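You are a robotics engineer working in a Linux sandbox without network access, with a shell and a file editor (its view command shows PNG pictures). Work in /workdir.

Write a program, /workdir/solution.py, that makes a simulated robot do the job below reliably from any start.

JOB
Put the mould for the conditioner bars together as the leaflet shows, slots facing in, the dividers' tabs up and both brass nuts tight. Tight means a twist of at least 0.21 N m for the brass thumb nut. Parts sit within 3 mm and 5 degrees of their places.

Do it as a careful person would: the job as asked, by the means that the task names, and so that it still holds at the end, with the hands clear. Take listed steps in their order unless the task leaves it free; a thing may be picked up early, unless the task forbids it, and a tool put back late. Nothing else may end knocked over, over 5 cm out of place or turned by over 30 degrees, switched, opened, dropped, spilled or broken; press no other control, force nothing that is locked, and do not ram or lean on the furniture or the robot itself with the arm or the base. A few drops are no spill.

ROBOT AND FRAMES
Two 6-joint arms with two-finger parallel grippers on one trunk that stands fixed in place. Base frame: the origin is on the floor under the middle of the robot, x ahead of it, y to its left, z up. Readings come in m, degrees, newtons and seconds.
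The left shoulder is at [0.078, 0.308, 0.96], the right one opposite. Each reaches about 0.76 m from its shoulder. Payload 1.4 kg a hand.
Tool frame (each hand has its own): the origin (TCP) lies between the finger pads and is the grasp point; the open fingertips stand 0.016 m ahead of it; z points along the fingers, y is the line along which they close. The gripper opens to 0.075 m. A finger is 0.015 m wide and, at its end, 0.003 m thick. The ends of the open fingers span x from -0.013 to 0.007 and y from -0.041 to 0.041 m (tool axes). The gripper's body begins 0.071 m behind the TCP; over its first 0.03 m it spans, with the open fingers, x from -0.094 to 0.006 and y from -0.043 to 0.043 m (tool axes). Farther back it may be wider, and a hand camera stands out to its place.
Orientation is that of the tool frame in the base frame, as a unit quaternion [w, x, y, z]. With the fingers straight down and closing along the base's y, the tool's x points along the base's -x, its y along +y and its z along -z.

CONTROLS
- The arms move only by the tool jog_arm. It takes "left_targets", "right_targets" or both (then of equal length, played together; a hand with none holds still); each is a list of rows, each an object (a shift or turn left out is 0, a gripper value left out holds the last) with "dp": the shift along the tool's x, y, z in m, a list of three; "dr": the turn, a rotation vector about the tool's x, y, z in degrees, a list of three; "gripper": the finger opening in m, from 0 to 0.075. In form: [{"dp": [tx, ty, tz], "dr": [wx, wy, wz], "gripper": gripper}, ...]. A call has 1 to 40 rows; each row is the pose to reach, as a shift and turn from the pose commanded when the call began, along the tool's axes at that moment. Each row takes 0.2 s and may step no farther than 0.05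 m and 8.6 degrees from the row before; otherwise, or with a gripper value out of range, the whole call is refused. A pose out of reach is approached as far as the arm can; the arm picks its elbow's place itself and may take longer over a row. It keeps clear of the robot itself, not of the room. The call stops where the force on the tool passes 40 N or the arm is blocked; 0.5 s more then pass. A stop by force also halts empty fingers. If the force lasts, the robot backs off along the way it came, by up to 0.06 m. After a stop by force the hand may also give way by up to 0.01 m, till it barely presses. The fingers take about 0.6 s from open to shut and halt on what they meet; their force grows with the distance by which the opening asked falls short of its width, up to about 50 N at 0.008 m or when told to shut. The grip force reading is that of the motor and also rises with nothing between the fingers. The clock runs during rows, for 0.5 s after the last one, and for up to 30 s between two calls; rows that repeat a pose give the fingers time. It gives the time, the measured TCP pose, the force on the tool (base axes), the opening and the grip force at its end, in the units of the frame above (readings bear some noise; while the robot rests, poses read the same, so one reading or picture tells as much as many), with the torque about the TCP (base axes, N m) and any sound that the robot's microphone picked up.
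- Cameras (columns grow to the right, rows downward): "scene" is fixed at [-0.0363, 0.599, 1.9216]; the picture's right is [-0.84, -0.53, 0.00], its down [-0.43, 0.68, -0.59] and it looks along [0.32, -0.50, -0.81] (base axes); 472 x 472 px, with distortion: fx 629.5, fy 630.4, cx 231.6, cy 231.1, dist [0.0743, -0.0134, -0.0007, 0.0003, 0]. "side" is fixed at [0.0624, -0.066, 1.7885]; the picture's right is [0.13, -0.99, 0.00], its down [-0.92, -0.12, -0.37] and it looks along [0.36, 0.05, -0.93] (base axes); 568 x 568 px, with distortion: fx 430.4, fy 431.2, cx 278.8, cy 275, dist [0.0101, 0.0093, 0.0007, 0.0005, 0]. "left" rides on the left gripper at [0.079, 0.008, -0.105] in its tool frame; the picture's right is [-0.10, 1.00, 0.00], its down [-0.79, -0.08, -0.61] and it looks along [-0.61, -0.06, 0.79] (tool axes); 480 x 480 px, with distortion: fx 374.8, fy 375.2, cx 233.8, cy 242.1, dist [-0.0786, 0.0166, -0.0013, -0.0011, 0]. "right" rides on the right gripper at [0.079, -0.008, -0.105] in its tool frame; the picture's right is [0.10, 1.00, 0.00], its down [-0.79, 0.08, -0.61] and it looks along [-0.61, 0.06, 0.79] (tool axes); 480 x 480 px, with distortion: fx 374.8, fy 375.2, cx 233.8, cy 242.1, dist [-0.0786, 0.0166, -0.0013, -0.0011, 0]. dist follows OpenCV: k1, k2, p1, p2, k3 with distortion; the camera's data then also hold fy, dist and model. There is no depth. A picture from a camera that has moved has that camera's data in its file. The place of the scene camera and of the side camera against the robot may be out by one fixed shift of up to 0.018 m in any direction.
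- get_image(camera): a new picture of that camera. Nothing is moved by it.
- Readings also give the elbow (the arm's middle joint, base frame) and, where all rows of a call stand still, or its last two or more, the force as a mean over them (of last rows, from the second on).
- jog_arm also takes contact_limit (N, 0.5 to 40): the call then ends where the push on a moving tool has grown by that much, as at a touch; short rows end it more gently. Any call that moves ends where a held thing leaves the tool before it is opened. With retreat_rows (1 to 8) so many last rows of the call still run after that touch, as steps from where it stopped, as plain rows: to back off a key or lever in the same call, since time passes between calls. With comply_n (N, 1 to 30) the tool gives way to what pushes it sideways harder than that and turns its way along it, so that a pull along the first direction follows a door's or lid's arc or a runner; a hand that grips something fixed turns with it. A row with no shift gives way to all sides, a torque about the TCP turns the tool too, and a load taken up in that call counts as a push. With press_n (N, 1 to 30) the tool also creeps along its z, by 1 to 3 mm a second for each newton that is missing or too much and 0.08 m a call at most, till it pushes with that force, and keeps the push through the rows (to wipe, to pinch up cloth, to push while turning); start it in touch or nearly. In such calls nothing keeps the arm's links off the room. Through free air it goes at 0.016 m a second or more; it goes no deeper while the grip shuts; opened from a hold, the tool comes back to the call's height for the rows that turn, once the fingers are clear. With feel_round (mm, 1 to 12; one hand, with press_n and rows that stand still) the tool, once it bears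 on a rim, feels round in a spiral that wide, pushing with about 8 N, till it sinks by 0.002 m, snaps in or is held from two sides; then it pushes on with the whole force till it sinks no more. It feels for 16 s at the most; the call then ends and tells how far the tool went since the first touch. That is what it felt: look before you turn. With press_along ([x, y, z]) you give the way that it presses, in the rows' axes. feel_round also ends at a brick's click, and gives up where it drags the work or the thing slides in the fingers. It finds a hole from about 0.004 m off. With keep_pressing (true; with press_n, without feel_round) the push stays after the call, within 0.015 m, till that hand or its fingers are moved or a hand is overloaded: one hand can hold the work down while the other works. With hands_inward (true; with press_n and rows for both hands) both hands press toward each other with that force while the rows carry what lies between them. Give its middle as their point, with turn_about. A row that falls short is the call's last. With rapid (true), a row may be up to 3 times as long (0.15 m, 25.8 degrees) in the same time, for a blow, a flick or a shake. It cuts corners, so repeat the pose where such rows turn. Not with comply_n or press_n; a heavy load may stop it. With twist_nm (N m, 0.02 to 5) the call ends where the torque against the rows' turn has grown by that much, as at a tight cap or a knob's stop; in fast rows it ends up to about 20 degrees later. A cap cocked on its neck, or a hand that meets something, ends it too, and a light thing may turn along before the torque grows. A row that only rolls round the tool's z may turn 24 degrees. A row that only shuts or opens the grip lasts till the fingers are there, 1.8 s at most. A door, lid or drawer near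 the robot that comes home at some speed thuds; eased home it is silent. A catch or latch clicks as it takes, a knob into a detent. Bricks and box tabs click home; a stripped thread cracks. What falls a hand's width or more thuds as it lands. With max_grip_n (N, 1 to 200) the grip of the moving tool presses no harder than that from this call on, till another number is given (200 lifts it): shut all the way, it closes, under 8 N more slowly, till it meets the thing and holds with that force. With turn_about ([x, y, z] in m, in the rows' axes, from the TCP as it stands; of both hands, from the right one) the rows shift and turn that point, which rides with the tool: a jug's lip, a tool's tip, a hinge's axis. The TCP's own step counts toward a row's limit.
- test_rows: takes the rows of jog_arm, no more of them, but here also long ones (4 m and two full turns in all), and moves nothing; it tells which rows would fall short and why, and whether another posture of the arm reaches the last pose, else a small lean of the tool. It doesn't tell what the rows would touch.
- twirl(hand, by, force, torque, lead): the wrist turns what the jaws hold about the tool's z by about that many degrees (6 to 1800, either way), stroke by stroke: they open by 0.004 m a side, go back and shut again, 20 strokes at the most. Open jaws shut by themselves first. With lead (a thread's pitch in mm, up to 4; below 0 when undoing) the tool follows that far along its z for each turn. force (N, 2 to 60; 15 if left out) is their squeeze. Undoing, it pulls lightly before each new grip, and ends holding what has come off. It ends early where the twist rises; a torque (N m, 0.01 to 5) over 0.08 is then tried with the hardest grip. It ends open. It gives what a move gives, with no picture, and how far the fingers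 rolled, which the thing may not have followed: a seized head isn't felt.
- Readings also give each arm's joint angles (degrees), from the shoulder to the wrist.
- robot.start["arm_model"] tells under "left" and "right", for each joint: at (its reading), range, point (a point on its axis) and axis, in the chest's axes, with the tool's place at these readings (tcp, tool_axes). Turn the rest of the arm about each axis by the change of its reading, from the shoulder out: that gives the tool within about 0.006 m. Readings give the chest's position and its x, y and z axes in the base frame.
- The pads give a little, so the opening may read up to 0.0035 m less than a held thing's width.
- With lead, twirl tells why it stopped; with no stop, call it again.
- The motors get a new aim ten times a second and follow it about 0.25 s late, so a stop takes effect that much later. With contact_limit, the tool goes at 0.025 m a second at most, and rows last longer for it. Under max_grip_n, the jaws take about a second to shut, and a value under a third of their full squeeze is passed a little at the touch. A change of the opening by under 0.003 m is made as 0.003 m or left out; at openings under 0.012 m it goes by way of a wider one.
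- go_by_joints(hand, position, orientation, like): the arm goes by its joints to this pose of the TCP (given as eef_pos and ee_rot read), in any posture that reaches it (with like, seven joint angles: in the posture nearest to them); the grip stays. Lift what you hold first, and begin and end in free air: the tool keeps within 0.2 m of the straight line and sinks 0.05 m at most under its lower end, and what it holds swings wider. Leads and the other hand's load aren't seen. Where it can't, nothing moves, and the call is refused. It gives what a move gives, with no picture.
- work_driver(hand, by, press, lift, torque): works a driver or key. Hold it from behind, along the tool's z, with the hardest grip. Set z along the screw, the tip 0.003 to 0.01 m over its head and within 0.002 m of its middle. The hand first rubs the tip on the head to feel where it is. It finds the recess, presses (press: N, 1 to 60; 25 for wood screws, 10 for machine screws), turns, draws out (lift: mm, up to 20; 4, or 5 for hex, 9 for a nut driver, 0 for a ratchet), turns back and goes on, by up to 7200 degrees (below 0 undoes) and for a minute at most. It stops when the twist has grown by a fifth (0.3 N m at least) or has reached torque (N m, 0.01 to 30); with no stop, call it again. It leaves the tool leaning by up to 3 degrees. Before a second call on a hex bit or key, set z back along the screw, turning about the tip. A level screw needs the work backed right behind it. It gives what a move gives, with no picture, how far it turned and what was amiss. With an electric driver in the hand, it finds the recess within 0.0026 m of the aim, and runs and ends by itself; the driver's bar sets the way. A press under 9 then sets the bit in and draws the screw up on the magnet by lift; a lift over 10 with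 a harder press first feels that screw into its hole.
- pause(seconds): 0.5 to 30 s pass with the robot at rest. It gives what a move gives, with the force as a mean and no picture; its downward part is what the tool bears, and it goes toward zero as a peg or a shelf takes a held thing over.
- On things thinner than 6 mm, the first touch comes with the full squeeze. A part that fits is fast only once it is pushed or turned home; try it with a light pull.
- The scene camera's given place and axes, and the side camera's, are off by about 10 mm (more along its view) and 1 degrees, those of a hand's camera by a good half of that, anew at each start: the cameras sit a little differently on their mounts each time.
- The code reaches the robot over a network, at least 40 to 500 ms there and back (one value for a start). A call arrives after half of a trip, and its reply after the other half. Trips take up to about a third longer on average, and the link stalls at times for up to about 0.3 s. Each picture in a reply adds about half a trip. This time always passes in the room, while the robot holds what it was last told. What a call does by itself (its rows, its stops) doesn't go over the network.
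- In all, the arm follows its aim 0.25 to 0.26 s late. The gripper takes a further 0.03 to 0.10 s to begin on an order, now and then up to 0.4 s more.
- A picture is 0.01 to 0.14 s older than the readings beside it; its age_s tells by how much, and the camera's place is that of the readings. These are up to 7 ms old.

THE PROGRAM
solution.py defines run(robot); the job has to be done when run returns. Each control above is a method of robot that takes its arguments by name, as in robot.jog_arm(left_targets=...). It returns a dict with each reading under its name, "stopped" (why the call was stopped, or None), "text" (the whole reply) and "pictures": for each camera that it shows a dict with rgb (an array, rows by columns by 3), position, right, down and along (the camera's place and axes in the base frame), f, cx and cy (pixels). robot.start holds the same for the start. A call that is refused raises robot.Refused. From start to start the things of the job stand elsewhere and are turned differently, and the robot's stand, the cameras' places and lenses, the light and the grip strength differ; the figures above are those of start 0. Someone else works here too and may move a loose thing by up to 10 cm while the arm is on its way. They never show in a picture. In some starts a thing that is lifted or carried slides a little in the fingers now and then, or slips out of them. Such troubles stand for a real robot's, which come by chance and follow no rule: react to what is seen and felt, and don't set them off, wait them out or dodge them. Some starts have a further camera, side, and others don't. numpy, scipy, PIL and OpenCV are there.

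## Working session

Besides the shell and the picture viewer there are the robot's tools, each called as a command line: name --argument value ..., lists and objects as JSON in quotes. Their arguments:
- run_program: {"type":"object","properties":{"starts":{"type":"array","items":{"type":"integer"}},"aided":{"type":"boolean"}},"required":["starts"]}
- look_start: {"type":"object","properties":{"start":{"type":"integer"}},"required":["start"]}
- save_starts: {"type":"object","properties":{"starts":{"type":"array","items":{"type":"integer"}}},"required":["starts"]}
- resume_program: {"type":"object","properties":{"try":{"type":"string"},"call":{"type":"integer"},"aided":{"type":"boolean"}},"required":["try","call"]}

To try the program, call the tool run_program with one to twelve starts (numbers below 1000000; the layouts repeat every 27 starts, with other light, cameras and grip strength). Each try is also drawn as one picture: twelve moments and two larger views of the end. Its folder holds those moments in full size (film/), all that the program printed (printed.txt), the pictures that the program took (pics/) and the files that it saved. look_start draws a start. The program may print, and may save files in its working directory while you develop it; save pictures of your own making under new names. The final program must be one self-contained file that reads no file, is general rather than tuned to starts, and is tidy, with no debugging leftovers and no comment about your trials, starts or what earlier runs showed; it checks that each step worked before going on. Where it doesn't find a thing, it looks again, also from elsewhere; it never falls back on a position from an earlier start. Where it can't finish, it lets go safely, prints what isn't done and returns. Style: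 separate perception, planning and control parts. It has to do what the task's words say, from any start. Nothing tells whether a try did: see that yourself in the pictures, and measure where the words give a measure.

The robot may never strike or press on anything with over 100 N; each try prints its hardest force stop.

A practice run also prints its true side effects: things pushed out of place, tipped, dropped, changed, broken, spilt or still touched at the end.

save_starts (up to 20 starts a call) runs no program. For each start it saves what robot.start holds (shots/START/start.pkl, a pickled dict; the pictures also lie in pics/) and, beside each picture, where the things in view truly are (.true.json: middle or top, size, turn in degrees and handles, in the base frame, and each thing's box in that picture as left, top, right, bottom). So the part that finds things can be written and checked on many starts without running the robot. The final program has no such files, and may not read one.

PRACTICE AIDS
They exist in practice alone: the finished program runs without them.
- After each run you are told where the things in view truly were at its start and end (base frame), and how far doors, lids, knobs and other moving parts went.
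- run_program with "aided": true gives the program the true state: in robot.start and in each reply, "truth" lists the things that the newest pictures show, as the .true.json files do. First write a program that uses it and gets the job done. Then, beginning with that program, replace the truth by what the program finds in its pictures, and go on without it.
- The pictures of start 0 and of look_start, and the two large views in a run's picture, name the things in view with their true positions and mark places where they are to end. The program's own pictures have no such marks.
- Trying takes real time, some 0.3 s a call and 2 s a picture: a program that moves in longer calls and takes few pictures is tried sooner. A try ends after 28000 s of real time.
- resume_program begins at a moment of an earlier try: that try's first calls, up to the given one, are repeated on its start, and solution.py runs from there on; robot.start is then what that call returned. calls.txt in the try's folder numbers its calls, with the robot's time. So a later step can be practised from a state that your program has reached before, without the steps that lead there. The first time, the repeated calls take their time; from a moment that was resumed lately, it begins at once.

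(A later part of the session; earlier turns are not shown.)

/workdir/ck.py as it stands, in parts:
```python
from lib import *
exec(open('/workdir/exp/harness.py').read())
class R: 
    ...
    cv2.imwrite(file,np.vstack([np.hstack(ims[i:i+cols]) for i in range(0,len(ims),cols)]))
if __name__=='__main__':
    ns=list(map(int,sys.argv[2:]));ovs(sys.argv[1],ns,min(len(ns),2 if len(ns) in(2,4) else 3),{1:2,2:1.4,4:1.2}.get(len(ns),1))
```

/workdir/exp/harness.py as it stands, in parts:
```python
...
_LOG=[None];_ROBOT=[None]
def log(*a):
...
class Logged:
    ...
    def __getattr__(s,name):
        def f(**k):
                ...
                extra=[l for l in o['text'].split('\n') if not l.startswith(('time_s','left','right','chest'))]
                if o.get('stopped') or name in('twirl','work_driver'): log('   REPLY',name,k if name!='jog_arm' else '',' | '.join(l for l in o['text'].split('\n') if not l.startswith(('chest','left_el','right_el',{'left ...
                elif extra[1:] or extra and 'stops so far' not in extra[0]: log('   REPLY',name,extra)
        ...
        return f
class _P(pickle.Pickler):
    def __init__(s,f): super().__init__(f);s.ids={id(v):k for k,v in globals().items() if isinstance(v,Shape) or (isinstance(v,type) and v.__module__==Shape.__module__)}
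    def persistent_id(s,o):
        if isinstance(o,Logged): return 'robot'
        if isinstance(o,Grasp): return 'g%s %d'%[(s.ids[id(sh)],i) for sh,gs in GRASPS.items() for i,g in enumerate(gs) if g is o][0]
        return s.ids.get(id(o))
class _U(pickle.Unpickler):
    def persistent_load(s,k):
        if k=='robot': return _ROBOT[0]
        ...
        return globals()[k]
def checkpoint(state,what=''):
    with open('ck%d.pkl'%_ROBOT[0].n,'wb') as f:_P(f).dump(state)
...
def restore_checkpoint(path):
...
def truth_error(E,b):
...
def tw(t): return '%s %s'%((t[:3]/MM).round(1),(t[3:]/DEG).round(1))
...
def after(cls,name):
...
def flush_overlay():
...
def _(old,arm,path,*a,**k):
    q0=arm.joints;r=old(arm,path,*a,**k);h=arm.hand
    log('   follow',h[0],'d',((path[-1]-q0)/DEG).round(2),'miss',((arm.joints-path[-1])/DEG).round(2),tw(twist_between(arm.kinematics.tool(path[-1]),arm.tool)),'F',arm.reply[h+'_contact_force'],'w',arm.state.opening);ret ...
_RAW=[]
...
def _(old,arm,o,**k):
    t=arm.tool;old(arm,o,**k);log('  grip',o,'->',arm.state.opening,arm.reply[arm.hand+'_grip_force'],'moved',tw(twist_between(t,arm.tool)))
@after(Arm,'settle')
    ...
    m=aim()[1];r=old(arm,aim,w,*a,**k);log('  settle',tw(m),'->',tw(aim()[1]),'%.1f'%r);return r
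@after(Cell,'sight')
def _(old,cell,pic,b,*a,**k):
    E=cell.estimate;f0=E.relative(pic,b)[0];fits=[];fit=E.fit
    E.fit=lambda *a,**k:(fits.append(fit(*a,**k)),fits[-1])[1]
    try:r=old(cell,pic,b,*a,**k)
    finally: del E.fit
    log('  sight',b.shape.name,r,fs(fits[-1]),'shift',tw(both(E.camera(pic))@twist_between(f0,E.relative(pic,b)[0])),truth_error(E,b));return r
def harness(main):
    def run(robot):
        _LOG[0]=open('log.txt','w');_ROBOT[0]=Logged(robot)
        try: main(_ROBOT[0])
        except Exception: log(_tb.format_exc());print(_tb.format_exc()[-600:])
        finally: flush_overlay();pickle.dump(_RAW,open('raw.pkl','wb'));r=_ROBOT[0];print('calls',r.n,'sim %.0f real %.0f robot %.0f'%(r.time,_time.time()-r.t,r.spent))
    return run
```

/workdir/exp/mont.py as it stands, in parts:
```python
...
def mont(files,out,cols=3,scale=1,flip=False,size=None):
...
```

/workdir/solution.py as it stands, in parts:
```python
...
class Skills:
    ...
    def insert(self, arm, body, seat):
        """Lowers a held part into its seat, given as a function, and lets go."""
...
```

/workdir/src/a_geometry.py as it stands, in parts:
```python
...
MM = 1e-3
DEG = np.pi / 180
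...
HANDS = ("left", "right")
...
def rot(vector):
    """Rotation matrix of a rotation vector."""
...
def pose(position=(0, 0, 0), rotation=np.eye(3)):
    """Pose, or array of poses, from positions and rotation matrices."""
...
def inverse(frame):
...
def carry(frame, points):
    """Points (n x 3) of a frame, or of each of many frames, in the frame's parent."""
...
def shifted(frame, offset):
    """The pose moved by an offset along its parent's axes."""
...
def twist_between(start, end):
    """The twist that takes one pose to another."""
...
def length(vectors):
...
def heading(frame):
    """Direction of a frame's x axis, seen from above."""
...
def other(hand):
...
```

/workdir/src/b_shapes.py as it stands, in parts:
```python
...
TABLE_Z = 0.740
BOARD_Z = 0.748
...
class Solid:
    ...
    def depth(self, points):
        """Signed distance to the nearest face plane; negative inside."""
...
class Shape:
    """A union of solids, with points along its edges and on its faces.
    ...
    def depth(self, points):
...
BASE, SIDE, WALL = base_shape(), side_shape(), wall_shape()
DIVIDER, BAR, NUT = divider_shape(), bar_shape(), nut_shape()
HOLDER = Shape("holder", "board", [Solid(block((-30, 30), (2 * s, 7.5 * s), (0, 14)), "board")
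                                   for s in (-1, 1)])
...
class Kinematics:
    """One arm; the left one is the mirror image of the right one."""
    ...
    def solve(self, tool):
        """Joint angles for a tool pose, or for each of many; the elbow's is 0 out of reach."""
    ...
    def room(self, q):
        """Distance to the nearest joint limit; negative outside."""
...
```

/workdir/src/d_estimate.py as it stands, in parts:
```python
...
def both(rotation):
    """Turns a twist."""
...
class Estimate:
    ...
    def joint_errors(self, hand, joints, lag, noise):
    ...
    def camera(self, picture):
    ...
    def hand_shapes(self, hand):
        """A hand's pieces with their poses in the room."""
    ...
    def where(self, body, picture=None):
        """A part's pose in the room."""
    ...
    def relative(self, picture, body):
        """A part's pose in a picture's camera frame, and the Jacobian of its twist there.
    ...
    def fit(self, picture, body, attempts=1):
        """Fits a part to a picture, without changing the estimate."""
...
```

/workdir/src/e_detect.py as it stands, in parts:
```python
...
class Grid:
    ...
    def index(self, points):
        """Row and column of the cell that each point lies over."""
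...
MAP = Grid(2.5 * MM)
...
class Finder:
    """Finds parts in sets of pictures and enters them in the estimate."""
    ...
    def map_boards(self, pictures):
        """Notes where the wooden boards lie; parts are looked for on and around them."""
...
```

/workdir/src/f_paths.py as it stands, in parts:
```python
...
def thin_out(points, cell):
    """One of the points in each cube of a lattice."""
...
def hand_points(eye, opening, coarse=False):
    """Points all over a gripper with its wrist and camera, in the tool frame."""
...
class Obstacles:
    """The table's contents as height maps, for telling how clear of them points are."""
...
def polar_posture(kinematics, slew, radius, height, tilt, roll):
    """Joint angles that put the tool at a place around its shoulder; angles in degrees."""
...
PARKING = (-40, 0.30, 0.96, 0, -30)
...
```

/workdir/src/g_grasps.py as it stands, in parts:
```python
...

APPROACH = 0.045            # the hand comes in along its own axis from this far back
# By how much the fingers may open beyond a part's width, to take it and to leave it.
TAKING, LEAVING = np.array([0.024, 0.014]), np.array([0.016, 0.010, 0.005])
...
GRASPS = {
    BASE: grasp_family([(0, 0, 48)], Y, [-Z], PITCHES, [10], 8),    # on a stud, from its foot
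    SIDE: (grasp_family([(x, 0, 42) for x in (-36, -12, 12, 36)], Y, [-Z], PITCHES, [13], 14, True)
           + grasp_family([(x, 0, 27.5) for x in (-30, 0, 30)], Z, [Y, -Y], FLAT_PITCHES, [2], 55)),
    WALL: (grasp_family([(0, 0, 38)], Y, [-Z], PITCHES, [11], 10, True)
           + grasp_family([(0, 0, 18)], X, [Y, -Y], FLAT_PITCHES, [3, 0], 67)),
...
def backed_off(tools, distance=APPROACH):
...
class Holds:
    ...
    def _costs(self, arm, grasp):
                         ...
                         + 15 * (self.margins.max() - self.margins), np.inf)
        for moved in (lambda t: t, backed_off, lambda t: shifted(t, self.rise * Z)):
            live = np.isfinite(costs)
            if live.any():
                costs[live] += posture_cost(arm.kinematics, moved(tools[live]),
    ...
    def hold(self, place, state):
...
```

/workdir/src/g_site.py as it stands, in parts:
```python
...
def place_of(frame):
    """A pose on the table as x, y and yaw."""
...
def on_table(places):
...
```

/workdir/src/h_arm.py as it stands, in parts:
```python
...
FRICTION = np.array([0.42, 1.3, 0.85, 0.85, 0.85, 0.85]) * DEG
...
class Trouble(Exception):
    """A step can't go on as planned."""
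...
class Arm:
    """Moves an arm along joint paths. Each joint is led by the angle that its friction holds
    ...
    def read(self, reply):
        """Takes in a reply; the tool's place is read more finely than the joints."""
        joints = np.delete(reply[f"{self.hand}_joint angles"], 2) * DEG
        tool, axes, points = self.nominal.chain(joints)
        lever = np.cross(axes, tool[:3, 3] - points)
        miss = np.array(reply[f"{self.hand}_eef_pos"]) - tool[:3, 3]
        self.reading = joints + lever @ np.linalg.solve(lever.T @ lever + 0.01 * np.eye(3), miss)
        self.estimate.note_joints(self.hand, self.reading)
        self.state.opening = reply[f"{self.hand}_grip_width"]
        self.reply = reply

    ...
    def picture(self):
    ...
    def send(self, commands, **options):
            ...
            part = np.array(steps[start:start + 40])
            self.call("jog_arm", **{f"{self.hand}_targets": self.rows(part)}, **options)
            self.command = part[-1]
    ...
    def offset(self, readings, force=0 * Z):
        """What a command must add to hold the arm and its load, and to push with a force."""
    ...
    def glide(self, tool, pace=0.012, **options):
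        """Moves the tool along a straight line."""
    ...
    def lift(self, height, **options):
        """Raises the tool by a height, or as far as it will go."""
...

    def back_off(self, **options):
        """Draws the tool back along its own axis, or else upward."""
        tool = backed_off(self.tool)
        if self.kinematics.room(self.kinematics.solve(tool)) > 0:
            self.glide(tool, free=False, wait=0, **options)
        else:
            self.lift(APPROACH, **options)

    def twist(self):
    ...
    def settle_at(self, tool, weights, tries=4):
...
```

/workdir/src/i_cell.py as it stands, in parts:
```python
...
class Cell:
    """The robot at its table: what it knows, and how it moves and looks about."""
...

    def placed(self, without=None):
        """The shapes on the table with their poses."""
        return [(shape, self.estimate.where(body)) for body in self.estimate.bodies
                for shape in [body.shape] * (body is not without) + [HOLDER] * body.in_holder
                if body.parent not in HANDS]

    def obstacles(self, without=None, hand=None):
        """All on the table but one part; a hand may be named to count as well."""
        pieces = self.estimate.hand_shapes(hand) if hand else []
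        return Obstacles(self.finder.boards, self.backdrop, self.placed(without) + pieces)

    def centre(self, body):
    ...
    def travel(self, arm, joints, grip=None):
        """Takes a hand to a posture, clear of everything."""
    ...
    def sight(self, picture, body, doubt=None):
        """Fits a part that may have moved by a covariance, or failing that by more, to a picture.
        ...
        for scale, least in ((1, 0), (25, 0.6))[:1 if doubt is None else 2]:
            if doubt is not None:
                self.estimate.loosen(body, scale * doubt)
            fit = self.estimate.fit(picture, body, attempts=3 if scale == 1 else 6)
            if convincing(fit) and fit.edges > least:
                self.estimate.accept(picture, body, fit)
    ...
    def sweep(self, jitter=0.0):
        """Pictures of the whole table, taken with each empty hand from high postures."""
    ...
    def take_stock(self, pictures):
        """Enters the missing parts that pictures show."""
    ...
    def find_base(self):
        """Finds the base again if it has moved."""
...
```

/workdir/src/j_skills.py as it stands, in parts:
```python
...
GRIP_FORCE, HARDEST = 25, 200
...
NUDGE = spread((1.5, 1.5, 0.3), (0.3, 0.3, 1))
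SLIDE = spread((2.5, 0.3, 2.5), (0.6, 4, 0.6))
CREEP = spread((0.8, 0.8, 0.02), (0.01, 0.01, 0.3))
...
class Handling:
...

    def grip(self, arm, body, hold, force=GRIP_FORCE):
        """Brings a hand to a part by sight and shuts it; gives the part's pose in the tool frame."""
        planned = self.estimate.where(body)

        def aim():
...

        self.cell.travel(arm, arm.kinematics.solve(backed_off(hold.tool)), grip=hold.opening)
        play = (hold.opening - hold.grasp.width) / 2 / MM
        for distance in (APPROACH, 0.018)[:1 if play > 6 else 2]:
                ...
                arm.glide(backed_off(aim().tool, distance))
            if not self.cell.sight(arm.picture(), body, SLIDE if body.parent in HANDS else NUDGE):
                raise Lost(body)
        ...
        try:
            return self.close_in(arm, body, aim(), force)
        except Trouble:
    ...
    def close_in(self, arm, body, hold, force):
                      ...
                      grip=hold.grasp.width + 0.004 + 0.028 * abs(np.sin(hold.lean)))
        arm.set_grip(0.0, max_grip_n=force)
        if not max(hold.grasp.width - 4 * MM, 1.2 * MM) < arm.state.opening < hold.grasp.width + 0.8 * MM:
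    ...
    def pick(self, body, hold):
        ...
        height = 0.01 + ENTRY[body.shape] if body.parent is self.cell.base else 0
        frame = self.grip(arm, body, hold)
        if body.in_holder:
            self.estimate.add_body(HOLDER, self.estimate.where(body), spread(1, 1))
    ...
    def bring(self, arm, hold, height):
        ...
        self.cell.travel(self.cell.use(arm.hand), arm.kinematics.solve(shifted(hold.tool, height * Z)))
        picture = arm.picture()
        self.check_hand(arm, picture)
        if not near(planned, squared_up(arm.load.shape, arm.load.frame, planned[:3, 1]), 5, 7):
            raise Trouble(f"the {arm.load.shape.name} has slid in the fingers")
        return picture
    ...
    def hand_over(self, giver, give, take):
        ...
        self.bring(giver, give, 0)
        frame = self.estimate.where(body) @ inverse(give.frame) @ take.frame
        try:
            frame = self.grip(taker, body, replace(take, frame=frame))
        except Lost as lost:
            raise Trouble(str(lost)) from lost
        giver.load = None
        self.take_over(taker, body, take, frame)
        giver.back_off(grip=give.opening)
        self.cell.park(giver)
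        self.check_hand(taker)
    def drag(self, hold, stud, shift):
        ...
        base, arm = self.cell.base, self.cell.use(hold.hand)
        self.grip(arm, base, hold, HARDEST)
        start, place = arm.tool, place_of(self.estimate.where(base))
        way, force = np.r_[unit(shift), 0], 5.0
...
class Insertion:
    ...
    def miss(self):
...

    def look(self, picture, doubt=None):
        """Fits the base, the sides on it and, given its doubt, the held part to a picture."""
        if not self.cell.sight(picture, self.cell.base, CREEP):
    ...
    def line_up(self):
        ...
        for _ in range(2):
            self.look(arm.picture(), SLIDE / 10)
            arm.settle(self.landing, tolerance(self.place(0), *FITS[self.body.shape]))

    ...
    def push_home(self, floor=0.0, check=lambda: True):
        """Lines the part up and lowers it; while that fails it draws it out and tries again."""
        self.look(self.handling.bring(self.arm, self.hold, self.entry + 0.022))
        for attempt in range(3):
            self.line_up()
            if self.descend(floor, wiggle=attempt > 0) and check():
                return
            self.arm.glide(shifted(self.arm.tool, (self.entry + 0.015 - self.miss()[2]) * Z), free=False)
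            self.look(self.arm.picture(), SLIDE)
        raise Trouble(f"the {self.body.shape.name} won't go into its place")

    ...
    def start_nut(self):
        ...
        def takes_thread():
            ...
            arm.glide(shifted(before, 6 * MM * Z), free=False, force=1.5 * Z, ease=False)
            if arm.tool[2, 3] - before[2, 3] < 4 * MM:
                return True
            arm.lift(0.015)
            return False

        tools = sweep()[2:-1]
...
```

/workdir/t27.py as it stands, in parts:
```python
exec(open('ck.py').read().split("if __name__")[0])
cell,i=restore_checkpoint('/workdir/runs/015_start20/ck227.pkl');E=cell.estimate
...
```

```bash
cd /workdir; sed -i 's/\bnear(first/close_to(first/' src/a_geometry.py; sed -i 's/\bnear(/close_to(/g' src/j_skills.py; python3 - <<'E'
p='/workdir/src/j_skills.py';s=open(p).read()
s=s.replace('''    def grip(self, arm, body, hold, force=GRIP_FORCE):
        """Brings a hand to a part by sight and shuts it; gives the part's pose in the tool frame."""
        planned = self.estimate.where(body)
''','''    def approach(self, arm, hold, distance=APPROACH):
        self.cell.travel(arm, arm.kinematics.solve(backed_off(hold.tool, distance)), grip=hold.opening)

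    def grip(self, arm, body, hold, doubt, force=GRIP_FORCE):
        """Brings a hand that has approached a part to it by sight, and shuts it.

        Gives the part's pose in the tool frame.
        """
        planned = self.estimate.where(body)
''')
s=s.replace('''        self.cell.travel(arm, arm.kinematics.solve(backed_off(hold.tool)), grip=hold.opening)
        play =''','''        play =''')
s=s.replace("body, SLIDE if body.parent in HANDS else NUDGE):","body, doubt):")
s=s.replace('''        frame = self.grip(arm, body, hold)
        if body.in_holder''','''        self.approach(arm, hold)
        frame = self.grip(arm, body, hold, NUDGE)
        if body.in_holder''')
s=s.replace('''        frame = self.estimate.where(body) @ inverse(give.frame) @ take.frame
        try:
            frame = self.grip(taker, body, replace(take, frame=frame))
        except Lost as lost:
            raise Trouble(str(lost)) from lost
        giver.load = None
        self.take_over(taker, body, take, frame)
        giver.back_off(grip=give.opening)
''','''        giver.settle_at(give.frame @ inverse(body.frame), tolerance(pose(), 5, 2))
        take = replace(take, frame=self.estimate.where(body))
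        self.approach(taker, take, STANDOFF)
        try:
            taker.glide(backed_off(take.tool), 0.02)
            frame = self.grip(taker, body, take, SLIDE / 4)
        except Trouble as trouble:
            taker.back_off(STANDOFF - APPROACH)
            raise Trouble(str(trouble)) from trouble
        giver.load = None
        self.take_over(taker, body, take, frame)
        giver.back_off(STANDOFF, grip=give.opening)
''')
s=s.replace('''        self.grip(arm, base, hold, HARDEST)
''','''        self.approach(arm, hold)
        self.grip(arm, base, hold, CREEP, HARDEST)
''')
s=s.replace('''        self.look(self.handling.bring(self.arm, self.hold, self.entry + 0.022))
        for attempt in range(3):
            self.line_up()
            if self.descend(floor, wiggle=attempt > 0) and check():
                return
            self.arm.glide(shifted(self.arm.tool, (self.entry + 0.015 - self.miss()[2]) * Z), free=False)
            self.look(self.arm.picture(), SLIDE)
''','''        for attempt in range(3):
            self.look(self.handling.bring(self.arm, self.hold, self.entry + 0.022))
            self.line_up()
            if self.descend(floor, wiggle=attempt > 0) and check():
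                return
            self.arm.glide(shifted(self.arm.tool, (self.entry + 0.02 - self.miss()[2]) * Z), free=False)
''')
s=s.replace('''            if arm.tool[2, 3] - before[2, 3] < 4 * MM:
                return True
            arm.lift(0.015)
            return False
''','''            return arm.tool[2, 3] - before[2, 3] < 4 * MM
''')
s=s.replace('''    def look(self, picture, doubt=None):
        """Fits the base, the sides on it and, given its doubt, the held part to a picture."""''','''    def look(self, picture):
        """Fits the base and the sides on it to a picture."""''')
s=s.replace('''        if doubt is not None:
            self.cell.sight(picture, self.body, doubt)

''','''
''')
s=s.replace('''            self.look(arm.picture(), SLIDE / 10)
''','''            picture = arm.picture()
            self.look(picture)
            self.cell.sight(picture, self.body, SLIDE / 10)
''')
open(p,'w').write(s)
p='/workdir/src/h_arm.py';s=open(p).read()
s=s.replace('''    def back_off(self, **options):
        """Draws the tool back along its own axis, or else upward."""
        tool = backed_off(self.tool)
        if self.kinematics.room(self.kinematics.solve(tool)) > 0:
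            self.glide(tool, free=False, wait=0, **options)
        else:
            self.lift(APPROACH, **options)
''','''    def back_off(self, distance=APPROACH, **options):
        """Draws the tool back along its own axis, or else upward."""
        tool = backed_off(self.tool, distance)
        if self.kinematics.room(self.kinematics.solve(tool)) > -2 * DEG:
            self.glide(tool, free=False, **options)
        else:
            self.lift(distance, **options)
''')
open(p,'w').write(s)
p='/workdir/src/g_grasps.py';s=open(p).read()
s=s.replace('''APPROACH = 0.045            # the hand comes in along its own axis from this far back
''','''# The hand comes in along its own axis from this far back; to the other hand, from farther.
APPROACH, STANDOFF = 0.045, 0.1
''')
s=s.replace('''        for moved in (lambda t: t, backed_off, lambda t: shifted(t, self.rise * Z)):
''','''        for moved in (lambda t: t, backed_off,
                      lambda t: backed_off(t, STANDOFF) if self.facing else shifted(t, self.rise * Z)):
''')
open(p,'w').write(s)
p='/workdir/src/i_cell.py';s=open(p).read()
s=s.replace('''        """The shapes on the table with their poses."""
        return [(shape, self.estimate.where(body)) for body in self.estimate.bodies
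                for shape in [body.shape] * (body is not without) + [HOLDER] * body.in_holder
                if body.parent not in HANDS]

    def obstacles(self, without=None, hand=None):
        """All on the table but one part; a hand may be named to count as well."""
        pieces = self.estimate.hand_shapes(hand) if hand else []
        return Obstacles(self.finder.boards, self.backdrop, self.placed(without) + pieces)
''','''        """The shapes with their poses: those on the table but one, and a hand with its load."""
        return [(shape, self.estimate.where(body)) for body in self.estimate.bodies
                for shape in [body.shape] * (body is not without) + [HOLDER] * body.in_holder
                if body.parent not in HANDS or body.parent == hand
                ] + (self.estimate.hand_shapes(hand) if hand else [])

    def obstacles(self, without=None, hand=None):
        return Obstacles(self.finder.boards, self.backdrop, self.placed(without, hand))
''').replace("def placed(self, without=None):","def placed(self, without=None, hand=None):")
open(p,'w').write(s)

p='/workdir/exp/harness.py';s=open(p).read()
s=s[:s.index('class _P(')]+'''class _P(pickle.Pickler):
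    def __init__(s,f):
        super().__init__(f);s.ids={id(v):k for k,v in globals().items() if isinstance(v,Shape) or (isinstance(v,type) and v.__module__==Shape.__module__)}
        s.ids.update({id(g):'g%s %d'%(s.ids[id(sh)],i) for sh,gs in GRASPS.items() for i,g in enumerate(gs)})
    def persistent_id(s,o):
        if isinstance(o,Logged): return 'robot'
        return s.ids.get(id(o))
'''+s[s.index('class _U('):]
s=s[:s.index("@after(Cell,'sight')")]+'''@after(Cell,'sight')
def _(old,cell,pic,b,*a,**k):
    E=cell.estimate;f0=E.relative(pic,b)[0];fits=[];fit=E.fit
    E.fit=lambda *a,**k:(fits.append(fit(*a,**k)),fits[-1])[1]
    try:r=old(cell,pic,b,*a,**k)
    finally: del E.fit
    log('  sight',b.shape.name,r,' | '.join(map(fs,fits)),'shift',tw(both(E.camera(pic))@twist_between(f0,E.relative(pic,b)[0])),truth_error(E,b));return r
def hs(h): return '%s c%s tilt %.0f lean %.0f open %.0f at %s'%(h.hand,(h.grasp.contact/MM).round(),np.arccos(-h.tool[2,2])/DEG,h.lean/DEG,h.opening/MM,(h.frame[:3,3]/MM).round())
def stock(cell):
    for b in cell.estimate.bodies:
        F=cell.estimate.where(b)
        if b.shape is not HOLDER: log('  STOCK',b.shape.name,(cell.centre(b)/MM).round(),'yaw %.0f tilt %.0f'%(heading(F)/DEG,np.arccos(F[2,2].clip(-1,1))/DEG),'seated' if b.seat is not None else '',truth_error(cell.estimate,b))
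def traced(cls,name,say=lambda *a,**k:'',done=None):
    @after(cls,name)
    def _(old,*a,**k):
        log(name.upper(),'t=%.0f'%_ROBOT[0].time,say(*a,**k))
        try: r=old(*a,**k)
        except Trouble as t:
            if not hasattr(t,'told'): t.told=1;log('TROUBLE in',name,t)
            raise
        if done: done(r,*a,**k)
        return r
def _ck(job,*a): checkpoint(job,'');return ''
traced(Job,'take',_ck);traced(Job,'leave',_ck);traced(Job,'site_base',_ck,lambda r,job:(log('SITED',(place_of(job.cell.base.frame)/(MM,MM,DEG)).round()),checkpoint(job)))
traced(Cell,'survey',done=lambda r,c:stock(c));traced(Cell,'search',lambda c,s:s.name,lambda r,c,s:stock(c));traced(Cell,'come_clear',lambda c,a:a.hand);traced(Cell,'look_round',lambda c,p,n:(p/MM).round())
traced(Handling,'pick',lambda s,b,h:b.shape.name+' '+hs(h));traced(Handling,'put_down',lambda s,a,h,**k:hs(h));traced(Handling,'hand_over',lambda s,a,g,t:hs(g)+' -> '+hs(t))
traced(Handling,'drag',lambda s,h,stud,d:'%s stud %d by %s from %s'%(hs(h),stud,(d/MM).round(),(place_of(s.cell.base.frame)/(MM,MM,DEG)).round()),lambda r,s,*a:log('DRAGGED',(place_of(s.cell.base.frame)/(MM,MM,DEG)).round()))
traced(Insertion,'push_home',lambda s,*a:s.body.shape.name+' '+hs(s.hold)+' seat %s'%(s.seat[:2,3]/MM).round());traced(Insertion,'descend',done=lambda r,s,*a,**k:log('DESCENDED',r,tw(s.miss())))
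traced(Insertion,'let_go')
traced(Screwing,'tighten',lambda s:(_ck(_JOB[0]),s.arm.hand,len(s.sweep(s.arm))*4),lambda r,s:log('TIGHTENED z %.1f'%(s.height/MM)))
_JOB=[None]
@after(Job,'run')
def _(old,job): _JOB[0]=job;old(job);stock(job.cell);checkpoint(job,'end')
@after(Arm,'twist')
def _(old,arm):
    r=old(arm);log('  TWIST %.3f lag %.2f fr %.2f'%(r,arm.kinematics.sign*(arm.command-arm.reading)[5]/DEG,arm.lead[5,1]/DEG),arm.reply[arm.hand+'_moment'],'grip',arm.reply[arm.hand+'_grip_force'],arm.state.opening,'t=%.0f'%_ROBOT[0].time);return r
_print=print
def print(*a,file=None,**k):
    if file: _print(*a,file=file,**k)
    else:
        log('PRINT',*a)
        if not str(a[0]).startswith('Trying'): _print(*a)
def harness(main):
    def run(robot):
        _LOG[0]=open('log.txt','w');_ROBOT[0]=Logged(robot)
        try: main(_ROBOT[0])
        except Exception: log(_tb.format_exc());print(_tb.format_exc()[-400:])
        finally: flush_overlay();pickle.dump(_RAW,open('raw.pkl','wb'));r=_ROBOT[0];print('calls',r.n,'sim %.0f real %.0f robot %.0f'%(r.time,_time.time()-r.t,r.spent))
    return run
def resumed(path):
    def main(robot):
        job=restore_checkpoint(path);job.cell.survey=job.site_base=lambda:None
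        try: _JOB[0]=job;Job.run(job)
        except pickle.PicklingError: pass
    return main
'''
s=s.replace('''def resumed(path):
    def main(robot):
        job=restore_checkpoint(path);job.cell.survey=job.site_base=lambda:None
        try: _JOB[0]=job;Job.run(job)
        except pickle.PicklingError: pass
    return main
''','''def resumed(path,site=False):
    def main(robot):
        job=restore_checkpoint(path);Cell.survey=lambda c:None
        if not site: Job.site_base=lambda j:None
        job.run()
    return main
''')
open(p,'w').write(s)
E
cat > exp/full.py <<'E'
run=harness(run)
E
cat > mock.py <<'E'
# dry run without physics or pictures: the estimate is the truth. usage: mock.py <ckpt or 008-start> ...
from sv import *
import lib,types
G=vars(lib);exec(compile(open('/workdir/exp/harness.py').read(),'harness','exec'),G);globals().update({k:v for k,v in G.items() if k!='__name__'})
class Mock:
    class Refused(Exception): pass
    def __init__(s,q):
        s.q=q;s.c={h:q[h].copy() for h in HANDS};s.w=dict(left=.075,right=.075);s.t=0;s.K={h:Kinematics(h) for h in HANDS};s.width=0;s.job=None;s.fast=False;s.hits={};s.start=s.reply()
    def reply(s):
        o=dict(stopped=None,text='',time_s=s.t)
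        for h in HANDS:o.update({h+'_joint angles':np.insert(s.q[h]/DEG,2,0),h+'_eef_pos':s.K[h].tool(s.q[h])[:3,3],h+'_grip_width':s.w[h],h+'_moment':[0,0,0],h+'_contact_force':[0,0,0],h+'_grip_force':0})
        return o
    def pause(s,seconds): s.t+=seconds;return s.reply()
    def go_by_joints(s,hand,position,orientation,like): s.c[hand]=np.delete(like,2)*DEG;s.t+=1;return s.reply()
    def jog_arm(s,**k):
        h='left' if 'left_targets' in k else 'right';K=s.K[h];T0=K.tool(s.c[h]);last=T0;arm=s.job.cell.arms[h];rows=k[h+'_targets'];assert 0<len(rows)<=40
        for r in rows:
            T=T0@pose(r['dp'],rot(np.array(r['dr'])*DEG));d=twist_between(last,T);assert length(d[:3])<.05 and length(d[3:])<8.6*DEG and 0<=r['gripper']<=.075;last=T
            c=K.solve(T)
            if K.room(c)<-9*DEG: log('MOCK out of reach',c/DEG)
            s.c[h]=c;e=c-s.q[h]-arm.offset(c);f=arm.lead[:,1]*0+FRICTION
            q=s.q[h]+np.sign(e)*(abs(e)-f).clip(0);s.t+=.2
            if s.contact is not None:
                # forces are taken up by what is touched
                q=s.q[h]+np.sign(e-s.contact)*(abs(e-s.contact)-f).clip(0)
            if not(s.fast and K.tool(q)[2,3]>K.tool(s.q[h])[2,3]+1e-3): s.q[h]=q
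            s.w[h]=r['gripper'] if r['gripper']>0 else s.w[h] if arm.load else s.width
            s.check(h,arm)
        s.t+=.8;return s.reply()
    contact=None
    def check(s,h,arm):
        cell=s.job.cell;E=cell.estimate;st=arm.state;T=arm.kinematics.tool(s.q[h]+E.joint_errors(h,s.q[h],st.lag,st.noise))
        P=carry(T,hand_points(st.eye,s.w[h],True));L=carry(T@arm.load.frame,thin_out(arm.load.shape.points,.008)) if arm.load else P[:0]
        def hit(n,d):
            if d<-2.5*MM and d<s.hits.get((n,_ROBOT[0].n),0)-1e-3: s.hits[n,_ROBOT[0].n]=d;log('MOCK HIT',n,'%.1f'%(d/MM))
        for nm,Q in(('hand',P),('load',L)):
            if not len(Q): continue
            hit(nm+'/ground',(Q[:,2]-np.where(cell.finder.boards[MAP.index(Q)],BOARD_Z,TABLE_Z)).min()+1*MM)
            for sh,F in cell.placed(arm.load or s.target,other(h)):
                l=carry(inverse(F),Q);l=l[length(l-sh.centre)<sh.radius]
                if len(l) and not(nm=='load' and sh is BASE and arm.load.shape in(BAR,NUT)):hit(nm+'/'+sh.name,sh.depth(l).min()+(1*MM if nm=='load' else 0))
    target=None
def patch(M):
    Arm.picture=lambda a:a.hand
    Cell.sight=lambda c,p,b,d=None:True
    Finder.refine=lambda f,b,p:p
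    Cell.search=lambda c,s:(_ for _ in()).throw(Trouble('mock search'))
    Cell.survey=lambda c:None
    @after(Handling,'close_in')
    def _(old,s,arm,b,hold,f):
        M[0].width=hold.grasp.width-.5*MM;M[0].target=b if hold.lean or b.shape is BASE else None;return old(s,arm,b,hold,f)
    @after(Arm,'follow')
    def _(old,arm,path,*a,force=0*Z,**k):
        m=M[0];m.fast=force[2]>0
        if k.get('max_grip_n'):m.width=.027
        if force.any():m.contact=arm.offset(arm.reading,force)-arm.offset(arm.reading)
        try:return old(arm,path,*a,force=0*Z,**k) if not m.__setattr__('contact',None) else 0
        finally:m.fast=False
    n=[0]
    def twist(a): n[0]+=1;return .35*(n[0]%14==0)
    Arm.twist=twist
    @after(Screwing,'look')
    def _(old,s):
        if n[0]%14==0 and n[0] and s.height<7*MM:s.nut.frame=s.nut.seat
        return True
    G['checkpoint']=lambda *a:None
def job_from(src,M):
    if src.isdigit():
        f=f'v/job{src}.pkl'
        if not os.path.exists(f):
            m=Mock({h:polar_posture(Kinematics(h),*PARKING) for h in HANDS});_ROBOT[0]=Logged(m);job=Job(_ROBOT[0]);c=job.cell
            E,P=load(int(src),c.estimate);c.base=c.finder.find_base(P);c.finder.map_boards(P);c.take_stock(P)
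            for a in c.arms.values():a.read(m.start)
            with open(f,'wb') as o:G['_P'](o).dump(job)
        src=f
    _ROBOT[0]=Logged(types.SimpleNamespace(start={},Refused=Mock.Refused));job=G['_U'](open(src,'rb')).load()
    M[0]=m=Mock({h:a.reading.copy() for h,a in job.cell.arms.items()});m.job=job;_ROBOT[0].r=m
    for h,a in job.cell.arms.items():m.c[h]=a.command.copy();m.w[h]=a.state.opening
    return job
if __name__=='__main__':
    M=[None];os.makedirs('v/mock',exist_ok=True);_LOG[0]=open('/dev/null','w')
    for src in sys.argv[1:]: job_from(src,M)
    patch(M)
    for src in sys.argv[1:]:
        name=src.split('start')[-1].split('/')[0];_LOG[0]=open(f'v/mock/{name}.txt','w');job=job_from(src,M);t=time.time();stock(job.cell)
        try:job.run()
        except Exception: import traceback;_print(traceback.format_exc()[-700:])
        txt=open(f'v/mock/{name}.txt').read()
        _print(name,'sim %.0f cpu %.0f'%(M[0].t,time.time()-t),{k:txt.count('] '+k+' ') for k in('DRAG','PICK','PUT_DOWN','HAND_OVER','TROUBLE','MOCK')},flush=True)
E
timeout 560 python3 mock.py 20
```

```text
The mould is assembled.
20 sim 909 cpu 33 {'DRAG': 1, 'PICK': 14, 'PUT_DOWN': 1, 'HAND_OVER': 0, 'TROUBLE': 0, 'MOCK': 0}
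```

```bash
cd /workdir; grep -vE "follow|settle|grip|STOCK|DESCEND|LET_GO" v/mock/20.txt | cut -c1-170 | head -70; (timeout 560 python3 mock.py 3 5 8 10 12 > v/m1.txt 2>&1 &  timeout 560 python3 mock.py 13 14 17 18 25 26 > v/m2.txt 2>&1; wait); cat v/m1.txt v/m2.txt
```

```text
[0] SITE_BASE t=0 
[0] DRAG t=0 left c[ 0.  0. 48.] tilt 10 lean 0 open 32 at [479.  81. 740.] stud 1 by [-47.  17.] from [466. -21.  83.]
[0] COME_CLEAR t=0 left
[1]    REPLY go_by_joints ['']
[2]    REPLY jog_arm ['']
[3]    REPLY jog_arm ['']
[4]    REPLY jog_arm ['']
[5]    REPLY jog_arm ['']
[6]    REPLY jog_arm ['']
[7]    REPLY jog_arm ['']
[7] DRAGGED [448.  -3.  99.]
[7] LOOK_ROUND t=16 [448.  -3. 788.]
[8]    REPLY jog_arm ['']
[8] COME_CLEAR t=21 right
[9]    REPLY go_by_joints ['']
[10]    REPLY jog_arm ['']
[11]    REPLY jog_arm ['']
[12]    REPLY jog_arm ['']
[12] SITED [448.  -3.  99.]
[12] TAKE t=36 
[12] PICK t=36 side left c[-12.   0.  42.] tilt 14 lean -10 open 43 at [582. 369. 750.]
[13]    REPLY jog_arm ['']
[14]    REPLY jog_arm ['']
[15]    REPLY jog_arm ['']
[16]    REPLY jog_arm ['']
[17]    REPLY jog_arm ['']
[18]    REPLY jog_arm ['']
[18] LEAVE t=53 
[18] PUSH_HOME t=53 side left c[-12.   0.  42.] tilt 10 lean 0 open 30 at [412.  -9. 760.] seat [ 0. 37.]
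[19]    REPLY jog_arm ['']
[20]    REPLY jog_arm ['']
[21]    REPLY jog_arm ['']
[22]    REPLY jog_arm ['']
[23]    REPLY jog_arm ['']
[24]    REPLY jog_arm ['']
[24] LOOK_ROUND t=67 [412.  -9. 788.]
[24] TAKE t=67 
[24] PICK t=67 side left c[12.  0. 42.] tilt 28 lean 20 open 48 at [628. 388. 749.]
[25]    REPLY jog_arm ['']
[26]    REPLY jog_arm ['']
[27]    REPLY jog_arm ['']
[28]    REPLY jog_arm ['']
[29]    REPLY jog_arm ['']
[29] LEAVE t=83 
[29] PUSH_HOME t=83 side left c[12.  0. 42.] tilt 20 lean 0 open 30 at [484.   3. 760.] seat [  0. -37.]
[30]    REPLY jog_arm ['']
[31]    REPLY jog_arm ['']
[32]    REPLY jog_arm ['']
[33]    REPLY jog_arm ['']
[34]    REPLY jog_arm ['']
[35]    REPLY jog_arm ['']
[35] LOOK_ROUND t=100 [484.   3. 788.]
[35] TAKE t=100 
[35] PICK t=100 end wall right c[ 0.  0. 38.] tilt 20 lean 0 open 34 at [ 564. -258.  748.]
[36]    REPLY jog_arm ['']
[37]    REPLY jog_arm ['']
[38]    REPLY jog_arm ['']
[39]    REPLY jog_arm ['']
[40]    REPLY jog_arm ['']
[40] LEAVE t=115 
[40] PUSH_HOME t=115 end wall right c[ 0.  0. 38.] tilt 20 lean 0 open 20 at [460. -78. 768.] seat [-76.   0.]
[41]    REPLY jog_arm ['']
[42]    REPLY jog_arm ['']
[43]    REPLY jog_arm ['']
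[44]    REPLY jog_arm ['']
[45]    REPLY jog_arm ['']
[46]    REPLY jog_arm ['']
[46] LOOK_ROUND t=129 [460. -78. 792.]
[46] TAKE t=129 
[46] PICK t=129 end wall right c[ 0.  0. 38.] tilt 20 lean 0 open 34 at [ 570. -328.  748.]
Giving up: mock search.
Not done: 1 x nut not in place.
3 sim 700 cpu 59 {'DRAG': 3, 'PICK': 14, 'PUT_DOWN': 2, 'HAND_OVER': 0, 'TROUBLE': 1, 'MOCK': 0}
Giving up: the nut can't be turned from here.
Not done: 1 x nut not in place.
5 sim 884 cpu 66 {'DRAG': 6, 'PICK': 19, 'PUT_DOWN': 7, 'HAND_OVER': 0, 'TROUBLE': 14, 'MOCK': 1}
Giving up: mock search.
Not done: 1 x nut not in place.
8 sim 578 cpu 36 {'DRAG': 4, 'PICK': 12, 'PUT_DOWN': 0, 'HAND_OVER': 0, 'TROUBLE': 1, 'MOCK': 1}
Giving up: mock search.
Not done: 2 x end wall not in place, 5 x divider not in place, 2 x clamp bar not in place, 2 x nut not in place.
10 sim 269 cpu 26 {'DRAG': 6, 'PICK': 2, 'PUT_DOWN': 0, 'HAND_OVER': 0, 'TROUBLE': 1, 'MOCK': 0}
The mould is assembled.
12 sim 899 cpu 31 {'DRAG': 1, 'PICK': 14, 'PUT_DOWN': 1, 'HAND_OVER': 0, 'TROUBLE': 0, 'MOCK': 0}
Giving up: mock search.
Not done: 1 x side not in place, 2 x end wall not in place, 5 x divider not in place, 2 x clamp bar not in place, 2 x nut not in place.
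13 sim 71 cpu 21 {'DRAG': 1, 'PICK': 1, 'PUT_DOWN': 0, 'HAND_OVER': 0, 'TROUBLE': 1, 'MOCK': 0}
The mould is assembled.
14 sim 856 cpu 77 {'DRAG': 3, 'PICK': 15, 'PUT_DOWN': 2, 'HAND_OVER': 2, 'TROUBLE': 0, 'MOCK': 2}
Giving up: mock search.
Not done: 2 x nut not in place.
17 sim 341 cpu 25 {'DRAG': 2, 'PICK': 11, 'PUT_DOWN': 0, 'HAND_OVER': 0, 'TROUBLE': 1, 'MOCK': 0}
The mould is assembled.
18 sim 1067 cpu 58 {'DRAG': 4, 'PICK': 17, 'PUT_DOWN': 4, 'HAND_OVER': 0, 'TROUBLE': 0, 'MOCK': 0}
The mould is assembled.
25 sim 1039 cpu 44 {'DRAG': 6, 'PICK': 17, 'PUT_DOWN': 4, 'HAND_OVER': 0, 'TROUBLE': 0, 'MOCK': 1}
Giving up: mock search.
Not done: 1 x divider not in place, 2 x clamp bar not in place, 2 x nut not in place.
26 sim 235 cpu 15 {'DRAG': 1, 'PICK': 8, 'PUT_DOWN': 0, 'HAND_OVER': 0, 'TROUBLE': 0, 'MOCK': 0}
```

```bash
cd /workdir; sed -i "s/o=dict(stopped=None,text='',/o=dict(stopped=None,text='time_s',/" mock.py; for s in 3 5 8 10 13 14 17 25 26; do echo "== $s"; grep -E "\] (DRAG|SITED|TROUBLE|MOCK|PRINT|PUT_DOWN|HAND_OVER|TIGHTEN )" v/mock/$s.txt | cut -c1-170 | awk '!seen[substr($0,index($0,"]"))]++' | head -16; done
```

```text
== 3
[0] DRAG t=0 right c[ 0.  0. 48.] tilt 40 lean 0 open 32 at [619. -69. 740.] stud 1 by [-140.    0.] from [ 598. -170.   78.]
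[7] DRAGGED [ 538. -154.  125.]
[10] DRAG t=30 right c[ 0.  0. 48.] tilt 30 lean 0 open 32 at [ 597. -238.  740.] stud -1 by [-130.    0.] from [ 538. -154.  125.]
[16] DRAGGED [ 480. -136.   83.]
[19] DRAG t=59 right c[ 0.  0. 48.] tilt 20 lean 0 open 32 at [493. -34. 740.] stud 1 by [-46. -39.] from [ 480. -136.   83.]
[25] DRAGGED [ 462. -174.   99.]
[28] SITED [ 462. -174.   99.]
[46] PUT_DOWN t=134 left c[12.  0. 42.] tilt 10 lean 0 open 38 at [532. 212. 748.]
[159] PUT_DOWN t=406 left c[ 0.  0. 14.] tilt 0 lean 0 open 51 at [432.  47. 748.]
[178] TIGHTEN t=462 ('', 'right', 236)
[211] TROUBLE in take the nut can't be taken where it is
[211] PRINT Trying again: the nut can't be taken where it is.
[211] PRINT Trying again: mock search.
[211] PRINT Giving up: mock search.
[212] PRINT Not done: 1 x nut not in place.
== 5
[0] DRAG t=0 right c[ 0.  0. 48.] tilt 30 lean 0 open 32 at [558. -13. 740.] stud 1 by [ 25. -43.] from [463. -53.  23.]
[7] DRAGGED [480. -67.   6.]
[10] DRAG t=28 right c[ 0.  0. 48.] tilt 10 lean 0 open 32 at [378. -79. 740.] stud -1 by [-10.  59.] from [480. -67.   6.]
[16] DRAGGED [467. -44. -14.]
[19] DRAG t=54 right c[ 0.  0. 48.] tilt 30 lean 0 open 32 at [567. -69. 740.] stud 1 by [  7. -39.] from [467. -44. -14.]
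[25] DRAGGED [482. -64. -26.]
[28] DRAG t=81 right c[ 0.  0. 48.] tilt 30 lean 0 open 32 at [ 574. -109.  740.] stud 1 by [-7. 39.] from [482. -64. -26.]
[37] DRAG t=108 right c[ 0.  0. 48.] tilt 30 lean 0 open 32 at [567. -69. 740.] stud 1 by [ -5. -30.] from [467. -44. -14.]
[43] DRAGGED [468. -56. -25.]
[46] DRAG t=132 right c[ 0.  0. 48.] tilt 20 lean 0 open 32 at [562. -99. 740.] stud 1 by [-23. -19.] from [468. -56. -25.]
[52] DRAGGED [453. -60. -34.]
[55] SITED [453. -60. -34.]
[71] MOCK HIT load/ground -2.8
[164] PUT_DOWN t=439 left c[0. 0. 5.] tilt 0 lean 0 open 58 at [410. 127. 757.]
[194] TIGHTEN t=524 ('', 'left', 236)
[231] PUT_DOWN t=769 left c[ 0.  0. 14.] tilt 30 lean 0 open 51 at [ 370. -145.  740.]
== 8
[0] DRAG t=0 right c[ 0.  0. 48.] tilt 10 lean 0 open 32 at [ 468. -114.  740.] stud -1 by [-23. -19.] from [562. -74.  23.]
[7] DRAGGED [537. -88.  26.]
[10] DRAG t=26 right c[ 0.  0. 48.] tilt 40 lean 0 open 32 at [630. -43. 740.] stud 1 by [-35.  61.] from [537. -88.  26.]
[16] DRAGGED [528. -62.  50.]
[19] DRAG t=55 right c[ 0.  0. 48.] tilt 40 lean 0 open 32 at [595.  17. 740.] stud 1 by [-140.    0.] from [528. -62.  50.]
[25] DRAGGED [462. -85.  94.]
[28] DRAG t=81 right c[ 0.  0. 48.] tilt 0 lean 0 open 32 at [ 470. -188.  740.] stud -1 by [-25.  43.] from [462. -85.  94.]
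[34] DRAGGED [452. -42.  86.]
[37] SITED [452. -42.  86.]
[153] MOCK HIT hand/end wall -3.8
[166] TIGHTEN t=434 ('', 'left', 104)
[198] TROUBLE in take the nut can't be taken where it is
[198] PRINT Trying again: the nut can't be taken where it is.
[198] PRINT Trying again: mock search.
[198] PRINT Giving up: mock search.
[199] PRINT Not done: 1 x nut not in place.
== 10
[0] DRAG t=0 left c[ 0.  0. 48.] tilt 30 lean 0 open 32 at [540.   7. 740.] stud 1 by [-46. -39.] from [612. -67. 134.]
[7] DRAGGED [587. -76. 154.]
[12] DRAG t=37 left c[ 0.  0. 48.] tilt 30 lean 0 open 32 at [494. -31. 740.] stud 1 by [-20.  35.] from [587. -76. 154.]
[19] DRAGGED [560. -52. 147.]
[23] DRAG t=77 right c[ 0.  0. 48.] tilt 40 lean 0 open 32 at [ 647. -108.  740.] stud -1 by [-38. -32.] from [560. -52. 147.]
[29] DRAGGED [542. -62. 130.]
[32] DRAG t=104 right c[ 0.  0. 48.] tilt 30 lean 0 open 32 at [ 609. -140.  740.] stud -1 by [-66. -24.] from [542. -62. 130.]
[38] DRAGGED [514. -65. 106.]
[41] DRAG t=131 right c[ 0.  0. 48.] tilt 20 lean 0 open 32 at [ 543. -164.  740.] stud -1 by [-70.   0.] from [514. -65. 106.]
[47] DRAGGED [486. -62.  83.]
[50] DRAG t=163 left c[ 0.  0. 48.] tilt 20 lean 0 open 32 at [500.  40. 740.] stud 1 by [-19.   7.] from [486. -62.  83.]
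[57] DRAGGED [480. -56.  89.]
[61] SITED [480. -56.  89.]
[84] TROUBLE in take the end wall can't be taken where it is
[84] PRINT Trying again: the end wall can't be taken where it is.
[85] PRINT Trying again: mock search.
== 13
[0] DRAG t=0 right c[ 0.  0. 48.] tilt 30 lean 0 open 32 at [550. -21. 739.] stud 1 by [-122.   44.] from [458. -66.  26.]
[7] DRAGGED [386. -70.  66.]
[10] SITED [386. -70.  66.]
[22] TROUBLE in take the side can't be taken where it is
[22] PRINT Trying again: the side can't be taken where it is.
[23] PRINT Trying again: mock search.
[23] PRINT Giving up: mock search.
[24] PRINT Not done: 1 x side not in place, 2 x end wall not in place, 5 x divider not in place, 2 x clamp bar not in place, 2 x nut not in place.
== 14
[0] DRAG t=0 right c[ 0.  0. 48.] tilt 10 lean 0 open 32 at [ 415. -227.  740.] stud -1 by [ 30. -52.] from [ 518. -226.    1.]
[7] DRAGGED [ 542. -244.   20.]
[10] DRAG t=26 right c[ 0.  0. 48.] tilt 40 lean 0 open 32 at [ 639. -209.  740.] stud 1 by [-45.  78.] from [ 542. -244.   20.]
[16] DRAGGED [ 529. -211.   51.]
[19] DRAG t=54 right c[ 0.  0. 48.] tilt 30 lean 0 open 32 at [ 594. -131.  740.] stud 1 by [-70.   0.] from [ 529. -211.   51.]
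[25] DRAGGED [ 492. -229.   72.]
[28] SITED [ 492. -229.   72.]
[34] HAND_OVER t=99 left c[-30.   0.  28.] tilt 49 lean 0 open 75 at [334.  10. 862.] -> right c[12.  0. 42.] tilt 43 lean 0 open 38 at [334.  10. 862.]
[52] MOCK HIT load/ground -4.3
[53] HAND_OVER t=156 left c[-36.   0.  42.] tilt 33 lean 0 open 38 at [364.  31. 867.] -> right c[36.  0. 42.] tilt 48 lean 0 open 38 at [364.  31. 867.]
[158] MOCK HIT hand/end wall -3.1
[163] PUT_DOWN t=424 left c[ 0.  0. 14.] tilt 15 lean 0 open 51 at [415.   5. 748.]
[182] TIGHTEN t=479 ('', 'right', 240)
[219] PUT_DOWN t=725 right c[ 0.  0. 14.] tilt 30 lean 0 open 51 at [ 420. -440.  748.]
[236] TIGHTEN t=764 ('', 'right', 32)
[270] PRINT The mould is assembled.
== 17
[0] DRAG t=0 right c[ 0.  0. 48.] tilt 30 lean 0 open 32 at [ 599. -121.  739.] stud 1 by [-84.  71.] from [ 507. -167.   27.]
[7] DRAGGED [ 469. -143.   64.]
[10] DRAG t=28 right c[ 0.  0. 48.] tilt 20 lean 0 open 32 at [514. -50. 740.] stud 1 by [-120.    0.] from [ 469. -143.   64.]
[16] DRAGGED [ 419. -150.  104.]
[19] SITED [ 419. -150.  104.]
[134] TROUBLE in take the nut can't be taken where it is
[134] PRINT Trying again: the nut can't be taken where it is.
[134] PRINT Trying again: mock search.
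[134] PRINT Giving up: mock search.
[135] PRINT Not done: 2 x nut not in place.
== 25
[0] DRAG t=0 left c[ 0.  0. 48.] tilt 30 lean 0 open 32 at [518.  40. 740.] stud 1 by [-14. -79.] from [610.  -6. 153.]
[7] DRAGGED [ 607.  -37. -179.]
[12] DRAG t=37 right c[ 0.  0. 48.] tilt 20 lean 0 open 32 at [504. -39. 740.] stud 1 by [-45.  78.] from [ 607.  -37. -179.]
[18] DRAGGED [554.  -1. 157.]
[21] DRAG t=66 right c[ 0.  0. 48.] tilt 40 lean 0 open 32 at [649. -41. 740.] stud -1 by [ -9. -49.] from [554.  -1. 157.]
[27] DRAGGED [561. -25. 141.]
[30] DRAG t=93 right c[ 0.  0. 48.] tilt 40 lean 0 open 32 at [641. -90. 740.] stud -1 by [-75. -27.] from [561. -25. 141.]
[36] DRAGGED [522. -24. 115.]
[39] DRAG t=120 right c[ 0.  0. 48.] tilt 20 lean 0 open 32 at [ 565. -117.  740.] stud -1 by [-90.   0.] from [522. -24. 115.]
[45] DRAGGED [485. -15.  85.]
[48] DRAG t=147 left c[ 0.  0. 48.] tilt 20 lean 0 open 32 at [494.  88. 740.] stud 1 by [-20.   0.] from [485. -15.  85.]
[55] DRAGGED [477. -15.  92.]
[59] SITED [477. -15.  92.]
[174] MOCK HIT hand/end wall -3.0
[187] TIGHTEN t=517 ('', 'left', 104)
[223] PUT_DOWN t=666 left c[ 0.  0. 14.] tilt 45 lean 0 open 51 at [465. 315. 748.]
== 26
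[0] DRAG t=0 right c[ 0.  0. 48.] tilt 0 lean 0 open 32 at [ 341. -207.  740.] stud -1 by [-19. 108.] from [ 444. -206.    0.]
[7] DRAGGED [ 408. -156.  -33.]
[10] SITED [ 408. -156.  -33.]
[93] PRINT Trying again: mock search.
[94] PRINT Giving up: mock search.
[95] PRINT Not done: 1 x divider not in place, 2 x clamp bar not in place, 2 x nut not in place.
```

```bash
cd /workdir; cat > top.py <<'E'
# top view of a job checkpoint (+ base places from a log). usage: top.py ckpt[:log] ...
from mock import *
import re
def top(job,places=(),name='',k=420):
    c=job.cell;xs=np.arange(.86,.2,-1/k);ys=np.arange(.58,-.72,-1/k);P=np.stack(np.meshgrid(xs,ys,indexing='ij'),-1);i=MAP.index(P)
    im=np.full(P.shape[:2]+(3,),170,'u1');im[c.table[i]]=245;im[c.finder.boards[i]]=(170,210,235);im[P[...,0]>c.backdrop[i[1]]]=120
    px=lambda P:np.rint(np.c_[(.58-P[:,1])*k,(.86-P[:,0])*k]*16).astype(np.int32)
    for sp,F in c.placed():
        col=(0,0,255) if F[2,2]<.9 else dict(pink=(200,80,255),green=(0,160,0),brass=(0,170,200),brown=(20,60,120)).get(sp.material,(60,60,60))
        cv2.polylines(im,[cv2.convexHull(px(carry(F,sp.corners)))],True,col,1,cv2.LINE_AA,4)
    for j,p in enumerate(places):
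        F=on_table(p*(MM,MM,DEG));cv2.polylines(im,[cv2.convexHull(px(carry(F,BASE.corners)))],True,(255,0,0) if j==len(places)-1 else (255,200,170),1,cv2.LINE_AA,4)
    for y in(.3,-.3):
        for r in(.46,.66):cv2.circle(im,tuple(px(np.array([[.06,y]]))[0]),int(r*k*16),(0,160,0),1,cv2.LINE_AA,4)
    cv2.putText(im,name,(3,20),0,.7,(0,0,255),2);return im
if __name__=='__main__':
    ims=[];_LOG[0]=open('/dev/null','w')
    for src in sys.argv[1:]:
        name=src.split('start')[-1].split('/')[0];f=f'v/mock/{name}.txt'
        pl=[np.array(m.split(),float) for m in re.findall(r'DRAGGED \[(.*?)\]',open(f).read())] if os.path.exists(f) else []
        ims.append(top(job_from(src,[0]),pl,name))
    mont(ims,'v/a.png',3)
E
python3 top.py 3 5 8 10 12 13 14 17 18 20 25 26
```

```text
Traceback (most recent call last):
  File "/workdir/top.py", line 17, in <module>
    ims=[];_LOG[0]=open('/dev/null','w')
           ^^^^
NameError: name '_LOG' is not defined
```

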